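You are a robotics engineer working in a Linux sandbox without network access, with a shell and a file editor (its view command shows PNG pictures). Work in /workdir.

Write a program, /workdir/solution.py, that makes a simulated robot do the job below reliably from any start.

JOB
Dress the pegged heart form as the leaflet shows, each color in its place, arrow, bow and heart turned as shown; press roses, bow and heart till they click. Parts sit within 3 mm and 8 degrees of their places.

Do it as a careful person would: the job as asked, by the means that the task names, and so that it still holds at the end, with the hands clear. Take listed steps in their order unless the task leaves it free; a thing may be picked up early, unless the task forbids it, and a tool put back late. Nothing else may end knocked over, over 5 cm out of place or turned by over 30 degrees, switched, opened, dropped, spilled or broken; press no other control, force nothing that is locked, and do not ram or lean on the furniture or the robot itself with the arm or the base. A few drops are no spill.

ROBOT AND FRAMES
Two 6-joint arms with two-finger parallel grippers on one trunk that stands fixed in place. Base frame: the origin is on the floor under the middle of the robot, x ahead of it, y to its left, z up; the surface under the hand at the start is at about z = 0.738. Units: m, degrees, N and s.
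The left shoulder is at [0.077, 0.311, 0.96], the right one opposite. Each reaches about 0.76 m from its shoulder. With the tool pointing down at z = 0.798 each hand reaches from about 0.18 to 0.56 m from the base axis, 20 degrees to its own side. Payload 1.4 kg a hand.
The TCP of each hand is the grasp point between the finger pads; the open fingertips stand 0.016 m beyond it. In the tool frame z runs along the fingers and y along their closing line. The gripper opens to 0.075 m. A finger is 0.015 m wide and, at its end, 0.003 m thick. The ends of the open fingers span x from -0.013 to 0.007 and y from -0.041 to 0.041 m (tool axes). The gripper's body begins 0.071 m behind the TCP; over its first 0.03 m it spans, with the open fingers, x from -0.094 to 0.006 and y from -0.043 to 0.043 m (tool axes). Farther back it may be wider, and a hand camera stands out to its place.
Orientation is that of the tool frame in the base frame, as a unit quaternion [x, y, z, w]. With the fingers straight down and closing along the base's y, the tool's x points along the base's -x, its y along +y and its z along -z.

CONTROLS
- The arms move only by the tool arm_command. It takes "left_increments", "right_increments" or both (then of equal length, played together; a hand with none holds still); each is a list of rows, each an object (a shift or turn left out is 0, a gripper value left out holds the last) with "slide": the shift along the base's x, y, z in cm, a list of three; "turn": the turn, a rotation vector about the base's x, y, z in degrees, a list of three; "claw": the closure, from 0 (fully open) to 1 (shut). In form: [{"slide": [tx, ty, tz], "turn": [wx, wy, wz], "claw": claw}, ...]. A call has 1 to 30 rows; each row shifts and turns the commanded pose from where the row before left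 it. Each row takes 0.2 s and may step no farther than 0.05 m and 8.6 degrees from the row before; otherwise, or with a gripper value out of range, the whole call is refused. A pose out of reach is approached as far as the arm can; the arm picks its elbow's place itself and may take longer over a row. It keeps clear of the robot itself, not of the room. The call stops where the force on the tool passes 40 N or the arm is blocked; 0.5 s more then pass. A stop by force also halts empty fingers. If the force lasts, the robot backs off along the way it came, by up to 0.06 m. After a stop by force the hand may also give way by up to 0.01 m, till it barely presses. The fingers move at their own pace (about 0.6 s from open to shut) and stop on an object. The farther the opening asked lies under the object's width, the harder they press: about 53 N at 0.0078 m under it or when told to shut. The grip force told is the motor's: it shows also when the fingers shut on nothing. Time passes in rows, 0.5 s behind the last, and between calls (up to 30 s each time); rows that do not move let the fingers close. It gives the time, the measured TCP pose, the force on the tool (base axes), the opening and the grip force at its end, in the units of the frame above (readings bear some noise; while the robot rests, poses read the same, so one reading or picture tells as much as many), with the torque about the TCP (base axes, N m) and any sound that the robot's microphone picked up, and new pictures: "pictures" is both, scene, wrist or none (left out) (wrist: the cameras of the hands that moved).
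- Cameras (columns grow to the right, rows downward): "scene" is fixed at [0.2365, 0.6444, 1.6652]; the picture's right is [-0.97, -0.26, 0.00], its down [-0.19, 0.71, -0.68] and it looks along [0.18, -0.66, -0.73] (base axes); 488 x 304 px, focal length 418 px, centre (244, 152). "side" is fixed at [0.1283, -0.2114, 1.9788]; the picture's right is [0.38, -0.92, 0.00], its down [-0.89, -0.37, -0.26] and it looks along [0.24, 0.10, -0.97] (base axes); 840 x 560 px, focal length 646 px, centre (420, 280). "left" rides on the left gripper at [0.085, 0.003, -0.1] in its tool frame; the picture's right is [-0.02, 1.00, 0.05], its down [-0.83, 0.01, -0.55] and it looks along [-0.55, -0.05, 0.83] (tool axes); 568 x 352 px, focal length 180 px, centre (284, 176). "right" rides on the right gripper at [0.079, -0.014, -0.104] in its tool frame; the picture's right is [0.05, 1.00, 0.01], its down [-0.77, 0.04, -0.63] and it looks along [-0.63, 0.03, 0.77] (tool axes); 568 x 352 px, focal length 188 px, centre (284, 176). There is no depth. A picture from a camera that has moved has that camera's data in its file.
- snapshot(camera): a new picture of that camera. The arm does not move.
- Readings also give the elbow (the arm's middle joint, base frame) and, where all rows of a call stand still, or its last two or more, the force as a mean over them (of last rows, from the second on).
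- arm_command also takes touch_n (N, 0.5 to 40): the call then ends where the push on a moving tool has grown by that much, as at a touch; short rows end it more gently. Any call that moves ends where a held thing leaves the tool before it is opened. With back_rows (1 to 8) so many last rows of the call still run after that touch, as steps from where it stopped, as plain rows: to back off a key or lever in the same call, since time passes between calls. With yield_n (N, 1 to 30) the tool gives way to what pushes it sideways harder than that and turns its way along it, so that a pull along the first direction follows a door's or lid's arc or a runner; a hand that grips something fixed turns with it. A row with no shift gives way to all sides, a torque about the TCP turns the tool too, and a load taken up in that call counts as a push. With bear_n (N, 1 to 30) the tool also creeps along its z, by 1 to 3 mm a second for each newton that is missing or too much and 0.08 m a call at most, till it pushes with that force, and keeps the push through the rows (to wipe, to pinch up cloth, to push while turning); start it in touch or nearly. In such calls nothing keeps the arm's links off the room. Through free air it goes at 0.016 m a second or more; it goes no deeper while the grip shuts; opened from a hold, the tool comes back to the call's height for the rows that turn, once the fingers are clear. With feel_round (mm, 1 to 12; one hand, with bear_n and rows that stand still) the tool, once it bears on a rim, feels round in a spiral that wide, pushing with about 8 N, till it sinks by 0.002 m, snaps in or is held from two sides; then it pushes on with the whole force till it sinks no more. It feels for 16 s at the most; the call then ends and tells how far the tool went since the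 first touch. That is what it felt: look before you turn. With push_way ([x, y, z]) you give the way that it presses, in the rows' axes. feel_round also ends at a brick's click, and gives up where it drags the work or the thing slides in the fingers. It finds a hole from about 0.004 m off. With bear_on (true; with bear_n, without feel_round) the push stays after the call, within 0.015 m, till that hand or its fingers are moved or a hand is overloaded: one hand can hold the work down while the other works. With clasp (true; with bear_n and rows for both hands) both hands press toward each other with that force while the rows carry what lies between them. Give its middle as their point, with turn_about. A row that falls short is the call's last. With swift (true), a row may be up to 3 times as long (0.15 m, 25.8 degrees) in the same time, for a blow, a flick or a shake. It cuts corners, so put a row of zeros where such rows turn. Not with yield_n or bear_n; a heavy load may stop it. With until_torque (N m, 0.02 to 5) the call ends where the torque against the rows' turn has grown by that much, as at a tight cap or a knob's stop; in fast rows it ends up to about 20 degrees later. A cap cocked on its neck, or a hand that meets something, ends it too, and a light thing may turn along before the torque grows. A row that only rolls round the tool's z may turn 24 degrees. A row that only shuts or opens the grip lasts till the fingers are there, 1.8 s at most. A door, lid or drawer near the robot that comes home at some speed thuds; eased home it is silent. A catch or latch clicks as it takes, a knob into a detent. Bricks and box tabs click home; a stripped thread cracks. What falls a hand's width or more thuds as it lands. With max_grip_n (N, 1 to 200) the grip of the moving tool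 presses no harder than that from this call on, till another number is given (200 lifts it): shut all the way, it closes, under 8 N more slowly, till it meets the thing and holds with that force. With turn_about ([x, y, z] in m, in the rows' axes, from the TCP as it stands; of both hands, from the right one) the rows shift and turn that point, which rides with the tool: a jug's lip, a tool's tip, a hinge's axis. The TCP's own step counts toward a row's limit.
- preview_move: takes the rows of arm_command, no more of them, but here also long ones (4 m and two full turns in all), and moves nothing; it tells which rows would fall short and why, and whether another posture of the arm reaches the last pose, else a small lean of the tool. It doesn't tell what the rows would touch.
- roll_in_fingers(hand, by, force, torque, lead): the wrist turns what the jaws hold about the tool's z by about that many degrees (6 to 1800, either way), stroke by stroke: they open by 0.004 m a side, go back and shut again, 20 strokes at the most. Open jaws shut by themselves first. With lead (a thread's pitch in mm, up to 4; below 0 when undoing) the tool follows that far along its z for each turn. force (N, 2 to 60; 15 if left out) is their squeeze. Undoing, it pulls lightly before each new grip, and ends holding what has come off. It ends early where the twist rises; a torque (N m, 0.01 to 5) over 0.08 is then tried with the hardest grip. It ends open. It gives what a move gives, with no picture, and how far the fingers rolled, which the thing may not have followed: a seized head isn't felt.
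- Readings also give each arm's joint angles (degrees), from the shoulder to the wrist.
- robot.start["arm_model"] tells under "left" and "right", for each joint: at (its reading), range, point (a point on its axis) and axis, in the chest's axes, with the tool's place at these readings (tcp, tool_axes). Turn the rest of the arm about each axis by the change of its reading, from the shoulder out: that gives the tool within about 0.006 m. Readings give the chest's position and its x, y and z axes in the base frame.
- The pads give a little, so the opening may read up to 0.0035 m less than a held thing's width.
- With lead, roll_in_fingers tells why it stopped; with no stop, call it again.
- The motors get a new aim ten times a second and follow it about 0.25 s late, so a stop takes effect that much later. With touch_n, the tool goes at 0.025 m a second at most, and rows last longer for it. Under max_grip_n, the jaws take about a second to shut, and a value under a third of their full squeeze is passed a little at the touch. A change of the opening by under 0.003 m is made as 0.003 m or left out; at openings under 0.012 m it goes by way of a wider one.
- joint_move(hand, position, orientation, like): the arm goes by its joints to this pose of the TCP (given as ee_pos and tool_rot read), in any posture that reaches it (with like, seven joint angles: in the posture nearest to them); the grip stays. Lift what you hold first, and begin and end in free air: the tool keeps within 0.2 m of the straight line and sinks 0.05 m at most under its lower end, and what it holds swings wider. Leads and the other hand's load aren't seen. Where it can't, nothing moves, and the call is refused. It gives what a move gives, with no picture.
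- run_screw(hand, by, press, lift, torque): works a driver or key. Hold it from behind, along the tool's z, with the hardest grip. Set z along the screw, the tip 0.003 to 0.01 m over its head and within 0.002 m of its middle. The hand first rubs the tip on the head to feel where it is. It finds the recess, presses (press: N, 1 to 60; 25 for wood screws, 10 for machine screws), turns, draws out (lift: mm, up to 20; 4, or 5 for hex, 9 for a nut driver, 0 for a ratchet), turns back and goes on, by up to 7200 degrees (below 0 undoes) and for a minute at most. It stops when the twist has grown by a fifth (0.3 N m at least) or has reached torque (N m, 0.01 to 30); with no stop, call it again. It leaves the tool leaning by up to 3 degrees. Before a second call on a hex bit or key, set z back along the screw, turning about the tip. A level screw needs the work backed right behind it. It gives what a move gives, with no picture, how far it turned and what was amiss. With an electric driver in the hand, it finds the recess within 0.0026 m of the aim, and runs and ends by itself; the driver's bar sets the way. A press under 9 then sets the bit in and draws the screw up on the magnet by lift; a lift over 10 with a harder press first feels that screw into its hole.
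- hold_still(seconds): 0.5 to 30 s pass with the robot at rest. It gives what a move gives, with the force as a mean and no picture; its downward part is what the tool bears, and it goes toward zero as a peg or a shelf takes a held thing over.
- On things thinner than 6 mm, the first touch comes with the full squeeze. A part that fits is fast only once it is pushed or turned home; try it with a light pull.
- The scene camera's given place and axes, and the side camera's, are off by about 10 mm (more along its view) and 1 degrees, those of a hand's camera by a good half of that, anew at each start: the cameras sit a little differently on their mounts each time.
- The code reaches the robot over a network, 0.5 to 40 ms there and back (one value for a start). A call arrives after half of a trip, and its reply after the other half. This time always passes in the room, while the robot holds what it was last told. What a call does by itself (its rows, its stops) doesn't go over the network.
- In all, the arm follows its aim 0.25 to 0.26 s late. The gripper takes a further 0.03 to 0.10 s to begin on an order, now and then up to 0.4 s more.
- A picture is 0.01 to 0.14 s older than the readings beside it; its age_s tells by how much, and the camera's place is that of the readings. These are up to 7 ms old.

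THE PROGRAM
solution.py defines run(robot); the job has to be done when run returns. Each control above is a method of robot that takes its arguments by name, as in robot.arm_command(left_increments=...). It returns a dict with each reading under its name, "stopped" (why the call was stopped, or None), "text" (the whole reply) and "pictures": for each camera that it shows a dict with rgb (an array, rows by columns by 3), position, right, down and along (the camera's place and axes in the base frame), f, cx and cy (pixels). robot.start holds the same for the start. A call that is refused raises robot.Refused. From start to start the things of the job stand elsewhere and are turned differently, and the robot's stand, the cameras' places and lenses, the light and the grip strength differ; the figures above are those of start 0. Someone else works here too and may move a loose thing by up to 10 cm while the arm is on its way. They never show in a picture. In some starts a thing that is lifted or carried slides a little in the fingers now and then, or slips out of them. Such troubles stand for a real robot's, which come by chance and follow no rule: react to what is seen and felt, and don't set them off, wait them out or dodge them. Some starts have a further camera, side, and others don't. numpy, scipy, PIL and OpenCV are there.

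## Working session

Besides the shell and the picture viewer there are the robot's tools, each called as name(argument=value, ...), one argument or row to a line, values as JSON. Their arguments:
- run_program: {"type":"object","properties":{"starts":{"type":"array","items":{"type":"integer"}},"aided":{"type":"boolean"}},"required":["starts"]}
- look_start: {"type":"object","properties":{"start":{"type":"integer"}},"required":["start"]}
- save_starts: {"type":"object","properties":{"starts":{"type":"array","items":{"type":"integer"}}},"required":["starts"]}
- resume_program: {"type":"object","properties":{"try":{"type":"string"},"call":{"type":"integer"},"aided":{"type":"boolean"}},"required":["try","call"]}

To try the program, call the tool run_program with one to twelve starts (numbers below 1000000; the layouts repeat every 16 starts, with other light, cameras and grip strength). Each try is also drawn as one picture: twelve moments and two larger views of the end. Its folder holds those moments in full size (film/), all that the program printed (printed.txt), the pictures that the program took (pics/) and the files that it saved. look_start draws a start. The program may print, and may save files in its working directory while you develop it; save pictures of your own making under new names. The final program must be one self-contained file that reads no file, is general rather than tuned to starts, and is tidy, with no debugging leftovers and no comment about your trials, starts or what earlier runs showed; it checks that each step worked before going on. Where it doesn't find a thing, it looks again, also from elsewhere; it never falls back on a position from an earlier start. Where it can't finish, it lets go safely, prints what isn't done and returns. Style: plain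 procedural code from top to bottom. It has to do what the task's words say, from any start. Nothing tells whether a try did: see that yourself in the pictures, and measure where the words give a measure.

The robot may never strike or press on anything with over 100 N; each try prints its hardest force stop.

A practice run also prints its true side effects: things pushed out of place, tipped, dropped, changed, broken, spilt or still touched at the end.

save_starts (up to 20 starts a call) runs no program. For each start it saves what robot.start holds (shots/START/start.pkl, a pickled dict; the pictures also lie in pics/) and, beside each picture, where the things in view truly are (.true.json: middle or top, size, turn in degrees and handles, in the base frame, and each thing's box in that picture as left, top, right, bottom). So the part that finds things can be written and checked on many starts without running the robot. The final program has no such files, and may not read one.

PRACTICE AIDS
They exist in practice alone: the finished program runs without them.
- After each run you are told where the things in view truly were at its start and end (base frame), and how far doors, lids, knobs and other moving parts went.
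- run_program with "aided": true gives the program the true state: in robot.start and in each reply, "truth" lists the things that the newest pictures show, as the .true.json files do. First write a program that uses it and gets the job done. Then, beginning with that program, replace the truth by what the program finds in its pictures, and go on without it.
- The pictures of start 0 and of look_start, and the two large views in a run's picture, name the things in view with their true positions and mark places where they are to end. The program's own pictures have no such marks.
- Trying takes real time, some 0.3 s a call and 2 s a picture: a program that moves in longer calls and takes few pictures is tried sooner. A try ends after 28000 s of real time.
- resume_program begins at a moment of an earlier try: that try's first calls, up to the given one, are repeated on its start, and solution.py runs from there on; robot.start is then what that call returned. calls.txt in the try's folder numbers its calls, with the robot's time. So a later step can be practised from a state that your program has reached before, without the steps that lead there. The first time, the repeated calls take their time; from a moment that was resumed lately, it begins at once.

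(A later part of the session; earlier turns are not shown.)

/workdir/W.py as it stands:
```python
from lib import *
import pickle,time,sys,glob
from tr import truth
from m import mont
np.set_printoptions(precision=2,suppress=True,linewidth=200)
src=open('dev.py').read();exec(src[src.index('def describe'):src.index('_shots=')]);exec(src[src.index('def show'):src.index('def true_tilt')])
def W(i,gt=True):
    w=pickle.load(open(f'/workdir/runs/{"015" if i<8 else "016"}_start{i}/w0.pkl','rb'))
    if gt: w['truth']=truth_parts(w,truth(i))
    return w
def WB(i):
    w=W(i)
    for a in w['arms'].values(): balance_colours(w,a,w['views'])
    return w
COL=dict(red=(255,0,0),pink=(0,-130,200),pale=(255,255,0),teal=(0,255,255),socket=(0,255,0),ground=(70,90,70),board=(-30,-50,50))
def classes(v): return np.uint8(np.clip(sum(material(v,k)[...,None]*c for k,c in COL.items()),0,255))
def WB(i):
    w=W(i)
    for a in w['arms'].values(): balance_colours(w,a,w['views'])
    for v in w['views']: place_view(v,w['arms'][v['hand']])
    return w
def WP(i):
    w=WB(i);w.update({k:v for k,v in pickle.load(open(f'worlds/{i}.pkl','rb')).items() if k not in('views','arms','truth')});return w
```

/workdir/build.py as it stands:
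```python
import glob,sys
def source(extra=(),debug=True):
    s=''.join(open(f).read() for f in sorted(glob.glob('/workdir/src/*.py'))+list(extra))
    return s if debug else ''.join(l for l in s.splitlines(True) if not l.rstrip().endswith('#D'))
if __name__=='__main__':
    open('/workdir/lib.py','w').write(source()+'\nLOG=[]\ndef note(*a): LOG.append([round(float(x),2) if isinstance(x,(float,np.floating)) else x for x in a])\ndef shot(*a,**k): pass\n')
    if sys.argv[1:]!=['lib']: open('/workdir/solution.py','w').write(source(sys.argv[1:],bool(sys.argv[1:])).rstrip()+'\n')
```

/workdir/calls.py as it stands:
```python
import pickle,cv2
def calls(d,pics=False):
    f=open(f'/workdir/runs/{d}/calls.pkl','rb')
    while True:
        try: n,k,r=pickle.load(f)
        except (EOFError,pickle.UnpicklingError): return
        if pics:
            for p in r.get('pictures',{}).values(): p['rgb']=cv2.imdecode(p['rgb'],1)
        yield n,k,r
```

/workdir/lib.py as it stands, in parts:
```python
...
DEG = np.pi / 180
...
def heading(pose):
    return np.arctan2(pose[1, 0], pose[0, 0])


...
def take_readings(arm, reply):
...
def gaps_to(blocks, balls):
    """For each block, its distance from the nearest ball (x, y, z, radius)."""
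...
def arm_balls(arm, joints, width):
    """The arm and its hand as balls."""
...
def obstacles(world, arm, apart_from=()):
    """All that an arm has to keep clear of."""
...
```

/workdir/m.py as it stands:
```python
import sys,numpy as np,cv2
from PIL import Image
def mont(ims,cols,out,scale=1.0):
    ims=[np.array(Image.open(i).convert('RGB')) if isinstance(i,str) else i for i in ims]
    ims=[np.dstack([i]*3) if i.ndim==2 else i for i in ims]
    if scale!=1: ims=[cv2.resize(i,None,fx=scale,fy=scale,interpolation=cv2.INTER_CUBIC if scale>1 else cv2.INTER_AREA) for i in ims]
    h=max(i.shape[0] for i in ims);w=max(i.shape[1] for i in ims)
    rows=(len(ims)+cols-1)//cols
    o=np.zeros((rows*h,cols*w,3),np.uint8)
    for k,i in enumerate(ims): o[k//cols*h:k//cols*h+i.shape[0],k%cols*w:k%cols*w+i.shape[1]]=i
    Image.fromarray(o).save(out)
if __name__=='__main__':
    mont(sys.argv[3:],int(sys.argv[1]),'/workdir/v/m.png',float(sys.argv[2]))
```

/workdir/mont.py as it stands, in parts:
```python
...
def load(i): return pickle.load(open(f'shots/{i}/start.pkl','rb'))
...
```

```bash
cd /workdir && sed -n 148,216p runs/017_start9/log.txt | cut -c1-260; grep -n "reply:\|REFUSED" runs/017_start9/log.txt | grep -v snap | cut -c1-300 | head
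```

```text
[199 397] ===== cream rose [36.53 12.12] R tilt20>20 roll-0>30 =1.2
[200 402] sight [ 1.56 -1.22] 0.9971 [-0.12 -0.22  0.74] 0.4583
[201 404] sight [-2.26  2.26] 1.1132 [-0.1  -0.2   0.44] 0.402
[202 406] sight [1.23 1.75] 1.2717 [-0.58 -1.22  0.97] 0.5
[202 406] down [-0.34 -4.    0.77 -0.49 -0.39 -1.41]
[205 410] grip [ 0.7  -0.36] 1.3158 [ 0.53 -0.35  0.02  0.23  0.07 -0.  ] 0.6047 0.042 true tilt 0 yaw -83.0 mine 0.0
[207 416] grip [-0.45  0.32] 1.2255 [-0.06  0.02  0.02 -0.05  0.01 -0.  ] 0.593 0.042 true tilt 1 yaw -103.0 mine 1.2
[207 416] form [-1.71 -0.13  0.29 -0.06  0.16 -0.03] 0.8627
[209 419] grip [1.38 0.13] 1.1176 [-0.35 -0.08  0.01  0.34  0.22  0.  ] 0.5465 0.042 true tilt 1 yaw -103.0 mine 1.3
[209 419] form [-1.19  0.05  1.34 -0.03  0.07 -0.11] 0.7219
[209 419] before [-6.71 -2.13 11.71 -0.42  1.44  0.18]
[213 425] grip [2.06 0.33] 1.1052 [ 0.1   0.24  0.02 -0.12  0.08 -0.  ] 0.4767 0.042 true tilt 1 yaw -103.0 mine 1.9
[213 425] form [-0.73 -0.45  0.72 -0.04  0.05 -0.08] 0.7427
[213 425] LOWERED 0 [-2.62  0.28  6.99 -0.2   1.87  0.28] [-6.6 -1.  23.2]
[213 425] before [-4.71 -1.19  9.09 -0.2   1.87  0.28]
[220 435] grip [1.53 0.33] 0.8271 [ 3.55  0.32  0.   -0.05 -0.24 -0.  ] 0.2907 0.042 true tilt 1 yaw -103.0 mine 1.8
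[220 435] form [-1.47 -1.05  1.42 -0.05  0.13 -0.07] 0.6863
[220 435] LOWERED 1 [ 3.34  3.01 -0.2   0.13  1.48  0.4 ] [-1.4 -0.7  5. ]
[221 436]   reply: None ["right hand out of reach, approached as far as the arm can: row 2 (row 2: the arm would meet the robot's body; short by 0.006 m and 1.0 degrees)"]
[222 437]   reply: None ["right hand out of reach, approached as far as the arm can: row 1 (row 1: the arm would meet the robot's body; short by 0.006 m and 1.0 degrees)"]
[223 438]   reply: None ["right hand out of reach, approached as far as the arm can: row 1 (row 1: the arm would meet the robot's body; short by 0.006 m and 1.0 degrees)"]
[224 438]   reply: None ["right hand out of reach, approached as far as the arm can: row 1 (row 1: the arm would meet the robot's body; short by 0.007 m and 1.0 degrees)"]
[225 439]   reply: None ["right hand out of reach, approached as far as the arm can: row 1 (row 1: the arm would meet the robot's body; short by 0.007 m and 1.0 degrees)"]
[225 439] pressed 32 [-0.4 -0.4  5.4] False
[226 440]   reply: None ['heard: snap']
[228 443] ===== pink rose [33.8   5.34] R tilt20>20 roll-0>60 =1.1
[229 448] sight [-2.28  0.32] 0.7455 [ 1.01 -1.18  0.59] 0.2482
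[230 452] sight [-0.84 -0.12] 0.8509 [-0.34 -0.09 -0.05] 0.363
[231 455] sight [0.31 1.83] 1.0011 [-0.55 -1.07 -2.54] 0.3827
[231 455] down [ 56.95   3.49  18.62   4.67 -10.5   -0.08]
[242 470] width 0.0 0.0435
[242 470] MISHAP the fingers did not close on the pink rose
[243 471]   reply: None ['right hand out of reach, approached as far as the arm can: row 2 (row 2: the arm is stretched; short by 0.016 m and 2.0 degrees)']
[248 484]   reply: None ['right hand out of reach, approached as far as the arm can: row 1 (row 1: the arm is stretched; short by 0.039 m and 5.0 degrees)']
[249 488]   reply: None ['right hand out of reach, approached as far as the arm can: row 15 (row 15: joint 4 at its end (1 is at the shoulder); short by 0.009 m and 0.0 degrees)']
[250 488]   reply: None ['right hand out of reach, approached as far as the arm can: row 1 (row 1: joint 4 at its end (1 is at the shoulder); short by 0.04 m and 2.0 degrees)']
[251 489]   reply: None ['right hand out of reach, approached as far as the arm can: row 1 (row 1: joint 4 at its end (1 is at the shoulder); short by 0.035 m and 6.0 degrees)']
[252 490]   reply: None ['right hand out of reach, approached as far as the arm can: row 1 (row 1: joint 4 at its end (1 is at the shoulder); short by 0.041 m and 7.0 degrees)']
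[253 491]   reply: None ["right hand out of reach, approached as far as the arm can: row 1 (row 1: the arm can't take that pose from this posture; short by 0.04 m and 4.0 degrees)"]
[254 492]   reply: None ["right hand out of reach, approached as far as the arm can: row 1 (row 1: the arm can't take that pose from this posture; short by 0.041 m and 5.0 degrees)"]
[254 492] form again 0.2684 [23.18  7.07  0.    0.    0.   -3.  ]
[254 492] mounted red rose 0.8448
[254 492] mounted red rose 0.7892
[254 492] mounted red rose 0.9514
[254 492] mounted cream rose 1.1833
[254 492] mounted cream rose 0.6738
[254 492] mounted cream rose 0.8794
[254 492] mounted cream rose 1.0518
[254 492] found arrow [ 60.18 -26.9   73.5 ] -101 4 0.7776
[254 492] found bow [ 40.59 -55.28  73.77] -95 0 -0.4507
[254 492] found heart [ 30.72 -55.4   73.75] -113 0 0.4111
[254 492] rose [(0, np.float64(1.18)), (30, np.float64(1.01)), (62, np.float64(0.86)), (105, np.float64(0.45)), (148, np.float64(0.61)), (180, np.float64(0.59)), (0, np.float64(1.18))]
[254 492] found cream rose [33.83  5.21 73.76] 0 0 0.941
[254 492] pinkness 1.0032
[254 492] rose [(0, np.float64(1.11)), (30, np.float64(0.96)), (62, np.float64(0.97)), (105, np.float64(0.51)), (148, np.float64(0.58)), (180, np.float64(0.56)), (0, np.float64(1.12)), (30, np.float64(0.94)), (62, np.float64(0.99))]
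[254 492] found cream rose [32.43 -4.41 73.76] 0 0 0.9099
[254 492] pinkness 1.0116
[254 492] rose [(0, np.float64(1.2)), (30, np.float64(0.76)), (62, np.float64(0.73)), (105, np.float64(0.42)), (148, np.float64(0.36)), (180, np.float64(0.34)), (0, np.float64(1.2))]
[254 492] found cream rose [54.44  0.9  73.76] 0 0 0.9917
[254 492] pinkness 0.9751
[254 492] rose [(0, np.float64(0.81)), (30, np.float64(0.41)), (62, np.float64(0.45)), (105, np.float64(0.32)), (148, np.float64(0.36)), (180, np.float64(0.37)), (0, np.float64(0.78))]
[254 492] found cream rose [ 44.23 -15.43  73.76] 0 0 0.9919
[254 492] pinkness 1.0148
[254 492] ===== pink rose [33.83  5.21] R tilt20>20 roll-0>60 =1.1
[255 498]   reply: None ["right hand out of reach, approached as far as the arm can: row 1 (row 1: the arm can't take that pose from this posture; short by 0.036 m and 4.0 degrees)"]
[255 498] sight [0. 0.] -1.0 [0. 0. 0.] 0.0
[255 498] GONE ['pink rose']
[256 499]   reply: None ["right hand out of reach, approached as far as the arm can: row 1 (row 1: the arm can't take that pose from this posture; short by 0.042 m and 6.0 degrees)"]
[260 513] rose [(0, np.float64(1.17)), (30, np.float64(0.87)), (62, np.float64(0.82)), (105, np.float64(0.47)), (148, np.float64(0.48)), (180, np.float64(0.49)), (0, np.float64(1.17))]
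166:[221 436]   reply: None ["right hand out of reach, approached as far as the arm can: row 2 (row 2: the arm would meet the robot's body; short by 0.006 m and 1.0 degrees)"]
167:[222 437]   reply: None ["right hand out of reach, approached as far as the arm can: row 1 (row 1: the arm would meet the robot's body; short by 0.006 m and 1.0 degrees)"]
168:[223 438]   reply: None ["right hand out of reach, approached as far as the arm can: row 1 (row 1: the arm would meet the robot's body; short by 0.006 m and 1.0 degrees)"]
169:[224 438]   reply: None ["right hand out of reach, approached as far as the arm can: row 1 (row 1: the arm would meet the robot's body; short by 0.007 m and 1.0 degrees)"]
170:[225 439]   reply: None ["right hand out of reach, approached as far as the arm can: row 1 (row 1: the arm would meet the robot's body; short by 0.007 m and 1.0 degrees)"]
180:[243 471]   reply: None ['right hand out of reach, approached as far as the arm can: row 2 (row 2: the arm is stretched; short by 0.016 m and 2.0 degrees)']
181:[248 484]   reply: None ['right hand out of reach, approached as far as the arm can: row 1 (row 1: the arm is stretched; short by 0.039 m and 5.0 degrees)']
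182:[249 488]   reply: None ['right hand out of reach, approached as far as the arm can: row 15 (row 15: joint 4 at its end (1 is at the shoulder); short by 0.009 m and 0.0 degrees)']
183:[250 488]   reply: None ['right hand out of reach, approached as far as the arm can: row 1 (row 1: joint 4 at its end (1 is at the shoulder); short by 0.04 m and 2.0 degrees)']
184:[251 489]   reply: None ['right hand out of reach, approached as far as the arm can: row 1 (row 1: joint 4 at its end (1 is at the shoulder); short by 0.035 m and 6.0 degrees)']
```

```bash
cd /workdir && python3 build.py lib && cat > q13.py <<'E'
import sys,pickle
from lib import *
from calls import calls
np.set_printoptions(precision=2,suppress=True,linewidth=200)
w=pickle.load(open('runs/017_start9/w199.pkl','rb'));arm=w['arms']['right']
print(w['form'][:3,3],heading(w['form'])/DEG)
for i,(n,k,r) in enumerate(calls('017_start9')):
    if 205<=i<=229:
        take_readings(arm,r)
        rows=k.get('right_increments',[])
        s=np.sum([x.get('slide',[0,0,0]) for x in rows],0)*10
        B=obstacles(w,arm);balls=arm_balls(arm,arm['joints'],arm['width'])
        g=gaps_to(B[1:2],balls)
        j=np.argmin([gaps_to(B[1:2],b[None])[0] for b in balls])
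        print(i,len(rows),s,np.array(r['right_ee_pos'])*1000,arm['joints']/DEG,g*1000,j,len(balls),balls[j]*1000)
    if i==221: print(r['text'])
E
python3 q13.py
```

```text
[ 0.35 -0.33  0.76] -98.87932550315297
205 4 [ 0.3  -1.08 -0.11] [360.1 119.6 758.4] [ 54.57  58.58 -21.98 -55.97  -0.29   0.41] [122.77] 113 120 [302.87  35.31 812.39  20.  ]
206 4 [ 5.57  2.42 54.71] [361.4 119.1 794.5] [ 54.41  55.3  -24.38 -50.28  -0.3    0.4 ] [123.93] 113 120 [304.03  34.99 848.47  20.  ]
207 21 [ -99.21 -402.66    9.91] [ 267.8 -280.8  828.1] [  4.    -9.15  59.26 -65.6    8.89  28.9 ] [12.9] 113 120 [ 186.44 -338.63  885.6    20.  ]
208 5 [ -2.96  -0.25 -29.42] [ 264.4 -281.7  798. ] [  3.61  -3.12  63.18 -74.98   9.21  29.3 ] [3.85] 113 120 [ 183.95 -339.87  856.33   20.  ]
209 1 [ 1.08 -1.14  4.28] [ 265.1 -281.7  798.2] [  3.7   -3.14  63.16 -75.1    9.1   29.31] [4.45] 113 120 [ 184.55 -339.82  856.37   20.  ]
210 4 [10.21  2.12  1.45] [ 274.  -279.6  799.4] [  3.79  -3.13  63.11 -77.18   9.5   29.29] [11.42] 113 120 [ 191.52 -338.56  854.17   20.  ]
211 4 [0.42 0.7  0.16] [ 274.5 -279.5  799.2] [  3.81  -3.1   63.14 -77.38   9.51  29.3 ] [11.82] 113 120 [ 191.92 -338.52  853.88   20.  ]
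212 4 [-0.48  0.03 -0.24] [ 274.4 -279.5  799.2] [  3.73  -3.09  63.14 -77.36   9.61  29.31] [11.7] 113 120 [ 191.8  -338.57  853.79   20.  ]
213 8 [ -9.42  -1.22 -18.59] [ 269.4 -279.7  792.7] [  3.77  -0.39  62.29 -76.51   9.58  29.32] [9.73] 113 120 [ 189.83 -338.64  851.31   20.  ]
214 4 [ 6.94  0.53 14.91] [ 273.  -279.6  796.6] [  3.77  -1.5   62.2  -76.4    9.59  29.31] [11.9] 113 120 [ 192.   -338.48  853.68   20.  ]
215 4 [5.84 1.17 1.76] [ 278.5 -278.5  797.2] [  3.9   -1.5   62.23 -77.8    9.61  29.29] [16.19] 113 120 [ 196.29 -337.84  852.3    20.  ]
216 4 [ 0.16  0.62 -0.06] [ 278.4 -278.2  797.2] [  3.9   -1.49  62.23 -77.79   9.73  29.28] [16.14] 113 120 [ 196.24 -337.67  852.2    20.  ]
217 4 [-0.07  0.   -0.03] [ 277.4 -277.4  797.1] [  3.88  -1.48  62.24 -77.57  10.09  29.31] [15.5] 113 120 [ 195.6  -337.25  852.09   20.  ]
218 4 [-0.52 -0.11 -0.11] [ 277.3 -277.5  797.1] [  3.98  -1.48  62.21 -77.49   9.9   29.29] [15.42] 113 120 [ 195.52 -337.27  852.36   20.  ]
219 4 [ 0.3  -0.22  0.09] [ 278.  -278.2  797.5] [  4.01  -1.52  62.22 -77.66   9.61  29.31] [15.96] 113 120 [ 196.06 -337.65  852.5    20.  ]
220 8 [ -9.27  -0.74 -18.75] [ 274.1 -277.8  784. ] [  4.02   2.68  62.22 -79.68   9.82  29.3 ] [14.59] 113 120 [ 194.69 -337.4   842.22   20.  ]
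221 4 [-17.04  -1.91  -3.69] [ 273.8 -277.8  783.7] [  4.02   2.78  62.22 -79.68   9.82  29.3 ] [14.41] 113 120 [ 194.51 -337.41  842.04   20.  ]
t: 436.2
left_ee_pos: [0.2464, 0.4914, 0.9921]
left_tool_rot: [-0.394, 0.919, -0.012, -0.012]
left_ft_force: [2.5, 1.0, 0.9]
left_torque: [0.04, -0.04, -0.01]
left_gripper_width: 0.0752
left_finger_force: 0.0
left_joint angles: [-46.3, 10.2, 0.0, 91.1, 80.5, 89.3, 0.2]
left_elbow: [0.1061, 0.3481, 1.2202]
right_ee_pos: [0.2738, -0.2778, 0.7837]
right_tool_rot: [-0.294, 0.943, 0.055, 0.143]
right_ft_force: [-0.7, -0.9, 5.9]
right_torque: [-0.01, -0.02, -0.02]
right_gripper_width: 0.042
right_finger_force: 52.3
right_joint angles: [4.0, 2.8, 0.0, 152.2, 10.3, 80.2, -29.3]
right_elbow: [0.093, -0.2981, 1.2239]
right hand out of reach, approached as far as the arm can: row 2 (row 2: the arm would meet the robot's body; short by 0.006 m and 1.0 degrees)
right joints allow a turn about the tool's z of: [0.0, -80.0]
chest position: [0.0001, -0.0, 0.9599]
chest axes: [[1.0, 0.0, 0.0], [0.0, 1.0, 0.0], [0.0, 0.0, 1.0]]
222 4 [-11.53  -1.48  -3.86] [ 273.8 -277.8  783.7] [  4.02   2.78  62.22 -79.68   9.82  29.3 ] [14.41] 113 120 [ 194.51 -337.41  842.04   20.  ]
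223 4 [-11.61  -1.49  -3.37] [ 273.8 -277.8  783.7] [  4.02   2.78  62.22 -79.68   9.82  29.3 ] [14.41] 113 120 [ 194.51 -337.41  842.04   20.  ]
224 4 [-14.02  -1.79  -3.4 ] [ 273.8 -277.8  783.7] [  4.02   2.78  62.22 -79.68   9.82  29.3 ] [14.41] 113 120 [ 194.51 -337.41  842.04   20.  ]
225 4 [-14.08  -1.8   -2.7 ] [ 273.8 -277.8  783.7] [  4.02   2.78  62.22 -79.68   9.82  29.3 ] [14.41] 113 120 [ 194.51 -337.41  842.04   20.  ]
226 3 [73.96  9.5  22.49] [ 286.1 -275.7  784.4] [  4.1    3.28  61.87 -82.41   9.9   28.3 ] [23.2] 113 120 [ 203.3  -334.61  838.99   20.  ]
227 3 [11.88  2.09  0.47] [ 335.1 -268.4  797.9] [  4.33   3.91  59.89 -91.2   10.71  27.99] [63.6] 113 120 [ 243.7  -329.35  835.8    20.  ]
228 7 [55.57  4.99 73.6 ] [ 394.8 -264.7  864.3] [  4.19  -2.29  52.03 -89.08  10.79  28.1 ] [117.28] 113 120 [ 296.53 -326.23  881.09   20.  ]
229 16 [ -8.25 323.47 -45.72] [389.5  59.8 832.8] [ 49.12  36.97   2.18 -68.91  -3.49   4.59] [139.13] 113 120 [319.21 -25.92 868.42  20.  ]
```

```bash
cd /workdir && grep -n "reply:\|REFUSED" runs/017_start0/log.txt runs/017_start4/log.txt| grep -v snap | cut -c1-260 | head -20; grep -n "=====\|MISHAP\|GONE\|width" runs/017_start0/log.txt | cut -c1-220 | head -70
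```

```text
runs/017_start0/log.txt:398:[332 789]   reply: None ["left hand out of reach, approached as far as the arm can: row 1 (row 1: the arm can't take that pose from this posture; short by 0.008 m and 1.0 degrees)"]
runs/017_start0/log.txt:826:[947 1900]   reply: None ["right hand out of reach, approached as far as the arm can: row 1 (row 1: the arm would meet the robot's body; short by 0.006 m and 1.0 degrees)"]
runs/017_start0/log.txt:829:[956 1923]   reply: None ['right hand out of reach, approached as far as the arm can: row 1 (row 1: joint 4 at its end (1 is at the shoulder); short by 0.018 m and 3.0 degrees)']
runs/017_start0/log.txt:830:[957 1924]   reply: None ['right hand out of reach, approached as far as the arm can: row 1 (row 1: joint 4 at its end (1 is at the shoulder); short by 0.04 m and 6.0 degrees)']
runs/017_start0/log.txt:831:[958 1924]   reply: None ['right hand out of reach, approached as far as the arm can: row 1 (row 1: joint 4 at its end (1 is at the shoulder); short by 0.037 m and 5.0 degrees)']
runs/017_start0/log.txt:832:[959 1925]   reply: None ['right hand out of reach, approached as far as the arm can: row 1 (row 1: joint 4 at its end (1 is at the shoulder); short by 0.033 m and 5.0 degrees)']
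runs/017_start0/log.txt:833:[960 1926]   reply: None ['right hand out of reach, approached as far as the arm can: row 1 (row 1: joint 4 at its end (1 is at the shoulder); short by 0.035 m and 6.0 degrees)']
runs/017_start0/log.txt:834:[961 1927]   reply: None ['right hand out of reach, approached as far as the arm can: row 1 (row 1: joint 4 at its end (1 is at the shoulder); short by 0.033 m and 5.0 degrees)']
runs/017_start0/log.txt:852:[963 1933]   reply: None ['right hand out of reach, approached as far as the arm can: row 4 (row 4: joint 4 at its end (1 is at the shoulder); short by 0.045 m and 6.0 degrees)']
runs/017_start0/log.txt:854:[964 1934]   reply: None ['right hand out of reach, approached as far as the arm can: row 1 (row 1: joint 4 at its end (1 is at the shoulder); short by 0.041 m and 5.0 degrees)']
runs/017_start0/log.txt:856:[966 1939]   reply: None ['right hand out of reach, approached as far as the arm can: row 3 (row 3: joint 4 at its end (1 is at the shoulder); short by 0.028 m and 4.0 degrees)']
runs/017_start0/log.txt:859:[968 1940]   reply: None ['right hand out of reach, approached as far as the arm can: row 1 (row 1: joint 4 at its end (1 is at the shoulder); short by 0.03 m and 3.0 degrees)']
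runs/017_start0/log.txt:883:[995 2000]   reply: None ["right hand out of reach, approached as far as the arm can: row 1 (row 1: the arm would meet the robot's body; short by 0.004 m and 1.0 degrees)"]
runs/017_start0/log.txt:884:[996 2001]   reply: None ["right hand out of reach, approached as far as the arm can: row 1 (row 1: the arm would meet the robot's body; short by 0.008 m and 2.0 degrees)"]
runs/017_start0/log.txt:885:[997 2002]   reply: None ["right hand out of reach, approached as far as the arm can: row 1 (row 1: the arm would meet the robot's body; short by 0.008 m and 2.0 degrees)"]
runs/017_start0/log.txt:886:[998 2003]   reply: None ["right hand out of reach, approached as far as the arm can: row 1 (row 1: the arm would meet the robot's body; short by 0.006 m and 2.0 degrees)"]
runs/017_start0/log.txt:887:[999 2003]   reply: None ["right hand out of reach, approached as far as the arm can: row 1 (row 1: the arm would meet the robot's body; short by 0.008 m and 2.0 degrees)"]
runs/017_start0/log.txt:888:[1000 2004]   reply: None ["right hand out of reach, approached as far as the arm can: row 1 (row 1: the arm would meet the robot's body; short by 0.008 m and 2.0 degrees)"]
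runs/017_start0/log.txt:889:[1001 2005]   reply: None ["right hand out of reach, approached as far as the arm can: row 1 (row 1: the arm would meet the robot's body; short by 0.007 m and 2.0 degrees)"]
34:[45 123] ===== red rose [47.09  7.82] R tilt25>25 roll0>-15 =0.8
50:[63 173] ===== red rose [52.2  12.37] L tilt25>25 roll16>16 =1.3
66:[87 215] ===== red rose [68.29  2.44] L tilt45>45 roll1>2 =2.6
71:[91 223] width 0.0 0.0424
72:[91 223] MISHAP the fingers did not close on the red rose
105:[102 253] ===== red rose [68.7  2. ] L tilt48>48 roll1>2 =2.8
110:[109 276] width 0.0 0.0424
111:[109 276] MISHAP the fingers did not close on the red rose
144:[120 305] ===== red rose [68.68  1.95] L tilt48>48 roll1>2 =2.8
149:[129 330] width 0.0 0.0424
150:[129 330] MISHAP the fingers did not close on the red rose
183:[141 361] ===== red rose [68.76  2.06] L tilt48>48 roll1>2 =2.8
188:[148 385] width 0.0 0.0424
189:[148 385] MISHAP the fingers did not close on the red rose
222:[159 414] ===== red rose [68.95  1.66] L tilt48>48 roll1>2 =2.9
227:[166 437] width 0.0 0.0424
228:[166 437] MISHAP the fingers did not close on the red rose
261:[178 473] ===== red rose [69.15  1.92] L tilt48>48 roll1>2 =3.0
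266:[189 499] width 0.0 0.0424
267:[189 499] MISHAP the fingers did not close on the red rose
268:[189 499] ===== cream rose [31.19 -1.9 ] R tilt20>20 roll1>14 =0.9
284:[206 536] ===== cream rose [51.49  0.5 ] R tilt25>25 roll-29>-44 =1.4
286:[207 540] GONE ['red rose']
289:[212 561] ===== cream rose [51.42  0.36] R tilt25>25 roll-29>-44 =1.4
305:[229 596] ===== cream rose [45.36 15.63] L tilt35>35 roll1>2 =1.2
339:[280 682] MISHAP the cream rose does not go home
371:[297 721] ===== cream rose [40.3  -4.77] R tilt20>20 roll0>-61 =0.9
387:[315 758] ===== cream rose [58.6  13.99] L tilt25>25 roll1>31 =1.4
422:[373 850] MISHAP the cream rose does not go home
452:[388 887] ===== cream rose [39.49 -4.46] R tilt20>20 roll0>0 =0.6
468:[406 920] ===== pink rose [37.34  5.75] R tilt20>20 roll0>44 =1.1
484:[425 954] ===== pink rose [38.   14.44] R tilt25>25 roll0>61 =1.7
519:[497 1066] MISHAP the pink rose does not go home
545:[516 1120] ===== pink rose [44.11 -0.48] R tilt20>20 roll0>76 =1.6
561:[539 1166] ===== pink rose [57.58 -1.55] R tilt30>30 roll-14>-47 =1.4
577:[555 1196] ===== pink rose [47.65 23.44] L tilt35>35 roll1>15 =2.2
611:[616 1293] MISHAP the pink rose does not go home
633:[631 1332] ===== pink rose [38.61  0.33] R tilt25>25 roll0>-45 =1.3
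649:[664 1388] ===== arrow [ 42.1 -60.4] R tilt5>5 roll-6>-89 w16 x-43 bank0 =0.6
683:[715 1470] MISHAP the arrow does not go home
702:[728 1510] ===== arrow [ 44.07 -27.08] R tilt-1>-0 roll-86>-87 w16 x-43 bank-1 =0.8
717:[751 1553] MISHAP no bow in sight
734:[764 1592] ===== bow [ 48.58 -45.03] R tilt10>10 roll64>53 w20 x0 bank0 =3.6
769:[842 1713] MISHAP the bow does not go home
789:[859 1761] ===== bow [40.24 -4.56] R tilt15>15 roll1>54 w20 x0 bank-0 =3.4
824:[944 1889] MISHAP the bow does not go home
851:[962 1929] ===== bow [ 29.32 -39.18] R tilt15>15 roll9>54 w20 x-0 bank0 =3.4
860:[978 1954] width 0.0 0.0202
861:[978 1954] MISHAP the fingers did not close on the bow
878:[988 1984] ===== bow [ 28.85 -39.72] R tilt15>15 roll-2>54 w20 x-0 bank0 =3.4
890:[1002 2006] width 0.0 0.0202
891:[1002 2006] MISHAP the fingers did not close on the bow
908:[1014 2038] ===== bow [ 29.48 -39.41] R tilt15>15 roll6>54 w20 x0 bank0 =3.3
913:[1028 2064] width 0.0 0.0202
914:[1028 2064] MISHAP the fingers did not close on the bow
915:[1028 2064] ===== heart [ 36.89 -42.57] R tilt-0>0 roll66>-62 w42 x-6 bank0 =0.9
920:[1042 2088] width 0.0 0.0424
921:[1042 2088] MISHAP the fingers did not close on the heart
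938:[1054 2121] ===== heart [ 38.76 -45.1 ] R tilt0>-0 roll87>-62 w42 x-6 bank-0 =1.0
943:[1068 2147] width 0.0 0.0424
944:[1068 2147] MISHAP the fingers did not close on the heart
961:[1081 2184] ===== heart [ 39.66 -45.37] R tilt0>0 roll84>-62 w42 x-6 bank-0 =1.0
966:[1095 2211] width 0.0 0.0424
967:[1095 2211] MISHAP the fingers did not close on the heart
984:[1107 2245] ===== heart [ 40.44 -45.56] R tilt0>0 roll79>-62 w42 x-6 bank-0 =0.9
989:[1121 2271] width 0.0 0.0424
990:[1121 2271] MISHAP the fingers did not close on the heart
1007:[1133 2305] ===== heart [ 41.48 -45.7 ] R tilt0>-0 roll66>-62 w42 x-6 bank0 =0.9
1012:[1147 2332] width 0.0 0.0424
1013:[1147 2332] MISHAP the fingers did not close on the heart
```

```bash
cd /workdir && grep  "=====\|MISHAP\|GONE\|width\|LOWERED\|pressed\|snap" runs/017_start4/log.txt | cut -c1-220 | head -120
```

```text
[45 124] ===== red rose [31.91  9.89] R tilt20>20 roll2>-28 =0.9
[60 170] LOWERED 0 [-1.77  0.65  6.38  1.27  1.03  0.25] [-5.4 -0.5 11.3]
[69 183] LOWERED 1 [ 0.46 -0.21  0.48  0.72  0.74  0.07] [-1.   0.5  3.4]
[71 186]   reply: None ['heard: snap']
[71 186] pressed 15 [ 1.2  0.5 12.2] True
[74 190] ===== red rose [30.71 18.23] R tilt25>25 roll2>-13 =0.8
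[87 215] LOWERED 0 [-1.34 -0.76  5.33  0.15  0.6  -0.11] [-2.  -2.1  5. ]
[98 230] LOWERED 1 [-0.21  0.18  1.67  0.38 -0.3  -0.08] [-0.5 -0.5  2.9]
[100 233]   reply: None ['heard: snap']
[100 233] pressed 15 [ 1.3  0.5 12.1] True
[103 237] ===== red rose [61.5   7.84] L tilt30>30 roll-13>-14 =2.3
[119 270] LOWERED 0 [ 1.17 -2.21 12.48 -0.65 -2.51  0.28] [-0.3  2.9  5.9]
[129 284] LOWERED 1 [-0.53  0.74  8.76  1.   -2.3   0.47] [-1.3  2.3  4.8]
[138 296] LOWERED 2 [-0.3   0.43  8.6   0.93 -2.25  0.47] [-1.6  4.5  5.3]
[146 308] LOWERED 3 [-0.02 -0.35  8.63  0.84 -2.15  0.46] [-1.7  3.   4.1]
[147 310] LOWERED 4 [ 0.25 -1.83  0.93  0.99 -2.37  0.41] [-0.8  2.   1.6]
[148 312]   reply: None ['heard: snap']
[148 312] pressed 10 [1.7 0.  9.7] True
[151 316] ===== cream rose [39.43  9.05] R tilt20>20 roll2>32 =1.0
[165 349] LOWERED 0 [-0.78 -0.16  6.87 -0.3   0.38 -0.16] [-1.8 -1.   5.5]
[170 357] LOWERED 1 [ 0.24  0.76  2.03  0.4  -0.02  0.04] [-0.1  1.3  1. ]
[172 360]   reply: None ['heard: snap']
[172 360] pressed 15 [ 1.1  0.3 10.7] True
[175 364] ===== cream rose [30.38  3.41] L tilt30>30 roll1>1 =1.1
[191 396] LOWERED 0 [-1.04  0.23  8.86 -0.16 -0.17 -0.2 ] [1.4 0.2 5. ]
[202 412] LOWERED 1 [-0.13  0.58  8.65 -0.57 -0.94 -0.06] [-0.3  0.8  2.5]
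[213 427] LOWERED 2 [-1.69  1.39  8.63 -1.46 -1.67 -0.13] [0.6 0.9 3. ]
[222 440] LOWERED 3 [ 0.98 -1.06  5.53 -2.15 -2.49 -0.11] [-2.5  2.1  1.9]
[227 448] LOWERED 4 [ 1.61 -0.95 12.45 -3.89 -3.76  0.01] [-1.5  1.8  2.8]
[235 460] LOWERED 5 [-2.53  2.16  7.56 -2.23 -2.28 -0.05] [-2.2  2.5  3.6]
[235 460] MISHAP the cream rose does not go home
[251 499] ===== cream rose [40.53 11.62] L tilt30>30 roll1>1 =1.1
[266 536] LOWERED 0 [-0.21  0.31  6.54 -0.54 -1.71  0.39] [-1.3  1.3  1.4]
[277 551] LOWERED 1 [-2.2   2.5   4.45 -1.15 -2.27  0.4 ] [-1.4  1.   2.9]
[278 552]   reply: None ['heard: snap']
[278 552] pressed 10 [-1.9  1.8  8.4] True
[281 556] ===== cream rose [36.73  0.74] L tilt25>25 roll1>1 =0.8
[299 586] LOWERED 0 [ 0.2  -0.36  4.04  0.39 -0.23  0.03] [-0.4  2.2  1.3]
[301 589]   reply: None ['heard: snap']
[301 589] pressed 15 [-2.4  1.8 12.1] True
[304 593] ===== cream rose [54.77 12.41] L tilt20>20 roll1>-75 =1.5
[318 621] LOWERED 0 [ 0.39 -1.04 11.64 -0.68 -0.49  0.13] [-1.4  2.8  4. ]
[329 636] LOWERED 1 [ 1.66  0.34  8.98 -0.26 -1.73  0.21] [-1.1  1.   3.4]
[338 649] LOWERED 2 [-0.83 -0.34  6.23 -0.48 -1.42  0.17] [-0.1  1.4  0.9]
[343 657] LOWERED 3 [ 0.26  0.47  2.87 -0.5  -1.15  0.19] [0.2 0.9 2.5]
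[345 660]   reply: None ['heard: snap']
[345 660] pressed 15 [ 1.4 -0.2 12.2] True
[348 664] ===== pink rose [43.96  2.61] R tilt20>20 roll2>47 =1.2
[364 700] LOWERED 0 [ 0.51  1.6   2.49 -0.43  0.61 -0.07] [-1.5  0.3  0.3]
[366 703]   reply: None ['heard: snap']
[366 703] pressed 15 [-0.6  0.7 12.5] True
[369 707] ===== pink rose [52.64  5.78] R tilt25>25 roll2>80 =2.0
[388 740] LOWERED 0 [-0.06 -0.62  8.03 -0.79  1.03  0.01] [-3.3 -1.8  4.6]
[395 750] LOWERED 1 [-0.7   1.02  0.69 -0.49  1.82  0.12] [-3.3 -0.1  0.6]
[397 753]   reply: None ['heard: snap']
[397 753] pressed 15 [-2.8  0.4 12.2] True
[400 757] ===== pink rose [48.6  10.96] L tilt30>30 roll1>1 =1.4
[416 791] LOWERED 0 [ 2.39 -5.6  10.85 -0.64 -0.48  0.19] [-0.8  0.2  2.4]
[419 796] LOWERED 1 [-2.12  4.66  8.5   1.97  0.71  0.19] [ 1.  -1.1  3.4]
[424 803] LOWERED 2 [ 0.69 -1.26  3.51  1.21  0.32  0.27] [ 1.  -0.4  1.2]
[425 805]   reply: None ['heard: snap']
[425 805] pressed 10 [-0.6  2.3  5.8] True
[428 809] ===== pink rose [59.72 19.49] L tilt25>25 roll1>15 =1.6
[444 837] LOWERED 0 [ 0.22  0.22 12.51 -0.47 -1.12 -0.06] [-1.2  1.3  2.8]
[450 846] LOWERED 1 [-1.4   1.24  9.02  0.04  0.06 -0.22] [-1.3  0.7  3.2]
[460 860] LOWERED 2 [-0.5   0.51  8.64 -0.47 -0.52 -0.22] [-1.1  0.9  2. ]
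[467 871] LOWERED 3 [ 1.17 -0.91  6.59 -0.41 -0.75 -0.22] [-0.5  0.6  1.7]
[478 886] LOWERED 4 [-0.56  0.47  4.79 -0.18 -0.84 -0.14] [-0.3 -1.   1.1]
[489 902] LOWERED 5 [-3.88  2.34  6.16 -0.94 -1.49 -0.2 ] [-2.4  2.3  3. ]
[489 902] MISHAP the pink rose does not go home
[506 941] ===== pink rose [42.72  2.44] L tilt20>20 roll1>15 =1.2
[523 978] LOWERED 0 [ 0.16 -0.08  1.6   0.06  0.41 -0.12] [-2.4  3.1  2.1]
[524 980]   reply: None ['heard: snap']
[524 980] pressed 10 [-0.6 -0.4  9.1] True
[527 984] ===== arrow [ 31.21 -48.4 ] R tilt-0>0 roll30>87 w15 x23 bank-8 =2.0
[543 1018] LOWERED 0 [-0.93 -1.39 -0.47 -0.76  0.95  0.2 ] [-1.7  0.3  1.4]
[544 1019] pressed 5 [-0.4  1.1  1. ] False
[547 1023] ===== bow [ 48.52 -61.96] R tilt15>15 roll20>-98 w20 x0 bank0 =4.6
[554 1038] width 0.0 0.0197
[554 1038] MISHAP the fingers did not close on the bow
[566 1070] ===== bow [ 48.55 -62.01] R tilt15>15 roll20>-98 w20 x-0 bank-0 =4.6
[577 1093] width 0.0 0.0197
[577 1093] MISHAP the fingers did not close on the bow
[589 1124] ===== bow [ 48.54 -61.9 ] R tilt15>15 roll20>-98 w20 x0 bank-0 =4.6
[608 1162] LOWERED 0 [-0.75 -0.48 -0.64  0.77  0.92 -0.84] [-0.9  0.1  1.4]
[609 1164]   reply: None ['heard: snap']
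[609 1164] pressed 10 [1.1 0.2 8.2] True
[612 1168] ===== heart [ 25.52 -42.79] R tilt-10>-10 roll16>-60 w41 x-6 bank0 =1.0
[629 1198] LOWERED 0 [-0.67  0.1   1.7   0.98  0.7  -0.39] [-2.1 -0.3  3.8]
[631 1200]   reply: None ['heard: snap']
[631 1200] pressed 15 [-2.   0.9 11.2] True
```

```bash
cd /workdir && awk '/^\[175 /,/^\[235 .*MISHAP/' runs/017_start4/log.txt | cut -c1-200; ls runs/017_start4/s0*.png | wc -l; rm -f v/m.png; python3 m.py 5 1 runs/017_start4/s02[3-9].png runs/017_start4/s03[0-2].png
```

```text
[175 364] ===== cream rose [30.38  3.41] L tilt30>30 roll1>1 =1.1
[177 373] sight [ 1.01 -3.11] 1.0311 [ 0.16 -0.39  0.42] 0.5682
[178 375] sight [-0.4  -1.36] 1.1542 [-0.04 -0.27  1.2 ] 0.6136
[179 377] sight [ 1.08 -1.1 ] 1.262 [-0.7   0.02  0.01] 0.5904
[179 377] down [-3.36  4.34 -2.58  0.58  0.66 -0.21]
[183 382] grip [0.96 0.49] 1.3071 [ 0.29 -0.09 -0.   -0.06 -0.28  0.  ] 0.5949 0.0407 true tilt 0 yaw -16.0 mine 0.0
[185 387] grip [1.04 0.25] 1.262 [ 0.35 -0.02  0.    0.14 -0.18  0.  ] 0.481 0.0407 true tilt 0 yaw -12.0 mine 0.5
[185 387] form [-2.29  0.17 -1.69  0.18  0.09 -0.08] 0.9698
[187 390] grip [0. 0.] 1.256 [-0.13  0.03  0.01 -0.04  0.01  0.  ] 0.4937 0.0407 true tilt 0 yaw -12.0 mine 0.4
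[187 390] form [-2.95  0.5  -2.64  0.32  0.24 -0.06] 0.9238
[187 390] before [-0.3   1.99 18.21  0.03 -0.25  0.07]
[191 396] grip [ 0.31 -0.04] 1.2464 [-0.23  0.03 -0.    0.25 -0.01  0.  ] 0.4557 0.0407 true tilt 0 yaw -12.0 mine 0.2
[191 396] form [-2.41  0.61 -1.57  0.35  0.15 -0.01] 0.9041
[191 396] LOWERED 0 [-1.04  0.23  8.86 -0.16 -0.17 -0.2 ] [1.4 0.2 5. ]
[191 396] before [-0.8  -0.02  8.64 -0.16 -0.17 -0.2 ]
[202 412] grip [ 0.95 -0.12] 1.2233 [ 0.04  0.01  0.   -0.03 -0.16  0.  ] 0.4684 0.0407 true tilt 1 yaw -12.0 mine 0.6
[202 412] form [-2.63 -0.03 -1.73  0.23  0.26 -0.1 ] 0.8914
[202 412] LOWERED 1 [-0.13  0.58  8.65 -0.57 -0.94 -0.06] [-0.3  0.8  2.5]
[202 412] before [-0.13  0.58  8.64 -0.57 -0.94 -0.06]
[213 427] grip [0.6  0.04] 1.252 [-0.01 -0.03  0.   -0.06 -0.36  0.  ] 0.4615 0.0407 true tilt 1 yaw -12.0 mine 1.6
[213 427] form [-2.36  0.24 -1.39  0.31  0.15 -0.03] 0.9196
[213 427] LOWERED 2 [-1.69  1.39  8.63 -1.46 -1.67 -0.13] [0.6 0.9 3. ]
[213 427] before [-1.7   1.4   8.64 -1.46 -1.67 -0.13]
[222 440] grip [ 1.01 -0.12] 1.2316 [ 0.11 -0.07  0.01 -0.02 -0.25  0.  ] 0.4744 0.0407 true tilt 2 yaw -12.0 mine 2.6
[222 440] form [-2.27  0.19 -2.05  0.34  0.24 -0.05] 0.7367
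[222 440] LOWERED 3 [ 0.98 -1.06  5.53 -2.15 -2.49 -0.11] [-2.5  2.1  1.9]
[222 440] before [-2.83  2.93  8.64 -2.15 -2.49 -0.11]
[227 448] grip [0.2  0.04] 1.2268 [ 1.2  -0.03 -0.08 -0.57 -0.76 -0.  ] 0.4304 0.0407 true tilt 3 yaw -12.0 mine 4.2
[227 448] form [-2.04 -0.13 -2.12  0.29  0.38 -0.09] 0.7407
[227 448] LOWERED 4 [ 1.61 -0.95 12.45 -3.89 -3.76  0.01] [-1.5  1.8  2.8]
[227 448] before [ 6.57 -6.11  8.64 -3.89 -3.76  0.01]
[235 460] grip [-0.43  0.25] 1.2846 [-1.06 -0.06  0.    0.35  0.17  0.  ] 0.4935 0.0407 true tilt 2 yaw -12.0 mine 3.1
[235 460] form [-2.14 -0.47 -1.36  0.2   0.16 -0.04] 0.8826
[235 460] LOWERED 5 [-2.53  2.16  7.56 -2.23 -2.28 -0.05] [-2.2  2.5  3.6]
[235 460] MISHAP the cream rose does not go home
96
```

View /workdir/v/m.png

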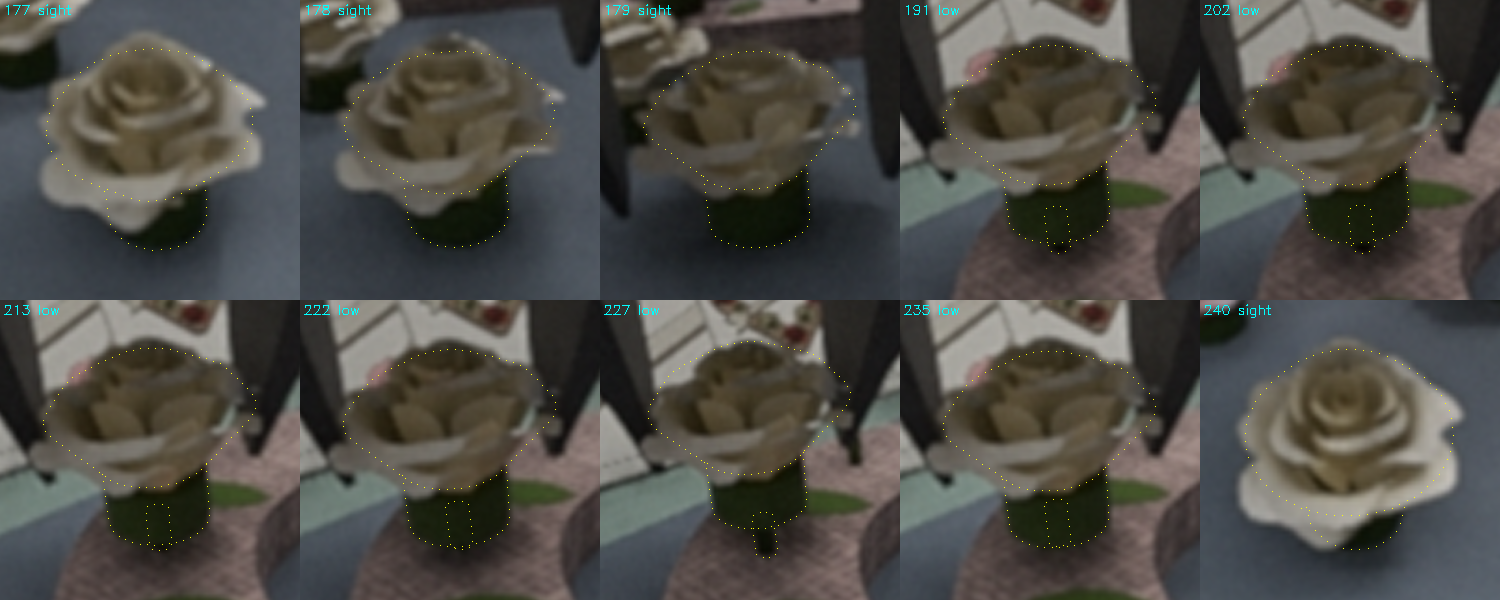

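```bash
cd /workdir && cat q11.py; python3 q11.py 017_start4 left 186 214 2>&1 | head -60
```

```text
from W import *
from calls import *
w=pickle.load(open('runs/014_start0/w0.pkl','rb'));a=w['arms']['right'];C=chain(a,a['aim'])[0]
for i,(n,k,r) in enumerate(calls('014_start0')):
    if 'right_increments' not in k: continue
    j0=a['joints'].copy();A=[]
    for row in k['right_increments']:
        C=nudged(C,np.r_[np.array(row.get('slide',[0,0,0]))/100,np.array(row.get('turn',[0,0,0]))*DEG]);A.append(joints_of(stance_of(a,C)))
    take_readings(a,r)
    if 3<i<8 or 12<i<33: print(i,'aim',(A[0]-j0)/DEG,'goal',(A[-1]-j0)/DEG,'got',(a['joints']-j0)/DEG)
4 aim [ 0.   -0.    0.    1.06  1.1  -0.  ] goal [ 0.    0.   -0.    0.26  0.6  -0.  ] got [-0.03  0.   -0.14  0.76  0.28 -0.01]
5 aim [ 0.    0.    0.   -0.76  1.01 -0.  ] goal [ 0.    0.   -0.   -0.26  0.32 -0.  ] got [ 0.    0.03 -0.05  0.03  0.33  0.  ]
6 aim [ 0.    0.    0.   -0.93 -0.   -0.  ] goal [ 0.    0.    0.   -0.25 -0.   -0.  ] got [ 0.02  0.01  0.   -0.   -0.02 -0.  ]
7 aim [ 0.    0.   -0.   -1.09 -0.   -0.  ] goal [ 0.    0.   -0.   -0.27 -0.   -0.  ] got [ 0.   -0.07  0.11 -0.41  0.   -0.02]
13 aim [ 0.   -0.    0.   -2.34 -0.85  0.  ] goal [ 0.   -0.   -0.   -1.54 -0.35  0.  ] got [-0.09  0.02 -0.03 -0.93 -0.27 -0.02]
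14 aim [ 0.   -0.   -0.   -1.8  -0.64  0.  ] goal [ 0.   -0.   -0.   -0.63 -0.09  0.  ] got [-0.07 -0.02  0.01 -0.89 -0.   -0.01]
15 aim [ 0.    0.   -0.    1.27 -0.7  -0.  ] goal [ 0.    0.   -0.    0.26 -0.1  -0.  ] got [-0.04  0.    0.01  0.72 -0.02  0.01]
16 aim [ 0.    0.   -0.   -1.09 -0.72 -0.  ] goal [ 0.    0.    0.   -0.36 -0.07 -0.  ] got [-0.01  0.   -0.   -0.   -0.1  -0.02]
17 aim [ 0.    0.   -0.   -1.31 -0.   -0.  ] goal [ 0.    0.   -0.   -0.36 -0.    0.  ] got [-0.05 -0.   -0.03 -0.32  0.13  0.03]
18 aim [ 0.   -0.    0.   -1.11 -0.   -0.  ] goal [ 0.   -0.   -0.   -0.14 -0.    0.  ] got [-0.01  0.01  0.02 -0.3  -0.01  0.  ]
19 aim [ 0.   -0.   -0.    1.04 -0.    0.  ] goal [ 0.   -0.   -0.    0.16 -0.   -0.  ] got [ 0.04  0.    0.    0.41  0.   -0.01]
20 aim [ 0.    0.    0.   -0.88 -0.   -0.  ] goal [ 0.    0.    0.   -0.15 -0.   -0.  ] got [-0.05  0.   -0.   -0.   -0.01 -0.01]
21 aim [ 0.    0.    0.   -0.96 -0.    0.  ] goal [ 0.   -0.    0.   -0.15 -0.   -0.  ] got [-0.07  0.01 -0.01 -0.01  0.01  0.01]
22 aim [ 0.    1.15  0.   -0.   -0.   -0.  ] goal [ 0.    3.99  0.   -1.03 -0.   -0.  ] got [ 0.09  1.   -0.11  0.09 -0.1   0.01]
23 aim [ 0.   -1.55  0.   -0.   -0.   -0.  ] goal [ 0.  -0.5 -0.   0.  -0.   0. ] got [-0.03 -0.12  0.05 -0.06  0.09 -0.02]
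24 aim [ 0.   -1.78  0.   -0.   -0.   -0.  ] goal [ 0.  -0.5 -0.   0.  -0.  -0. ] got [ 0.08 -0.49  0.   -0.01 -0.07  0.01]
25 aim [ 0.   -0.   -0.   -1.14  0.67 -0.  ] goal [ 0.    0.   -0.   -0.34  0.17 -0.  ] got [-0.04 -0.01  0.01 -0.1   0.06  0.01]
26 aim [ 0.   -0.    0.   -1.23  0.74 -0.  ] goal [ 0.   -0.    0.   -0.28  0.17  0.  ] got [-0.03 -0.01 -0.03 -0.01 -0.01 -0.01]
27 aim [ 0.   -0.   -0.   -1.38  0.84 -0.  ] goal [ 0.   -0.   -0.   -0.27  0.17 -0.  ] got [-0.    0.02 -0.01 -0.31  0.51  0.  ]
28 aim [ 0.    0.    0.   -0.   -0.68 -0.  ] goal [ 0.    0.    0.   -0.   -0.21 -0.  ] got [-0.07  0.   -0.   -0.    0.02 -0.01]
29 aim [ 0.    0.    0.   -0.   -0.81 -0.  ] goal [ 0.   0.   0.  -0.  -0.2 -0. ] got [ 0.05  0.    0.    0.   -0.09  0.01]
30 aim [ 0.   -0.    0.    0.   -0.88 -0.  ] goal [ 0.  -0.   0.   0.  -0.2 -0. ] got [ 0.07  0.    0.    0.   -0.11 -0.01]
31 aim [ 0.   -0.   -0.    0.   -0.93 -0.  ] goal [ 0.  -0.  -0.   0.  -0.2 -0. ] got [-0.03  0.   -0.   -0.   -0.01  0.01]
32 aim [ 0.    1.16 -0.   -0.   -0.    0.  ] goal [ 0.    3.68 -0.   -1.04 -0.   -0.  ] got [ 0.02  2.18 -0.03 -0.92  0.01 -0.01]
```

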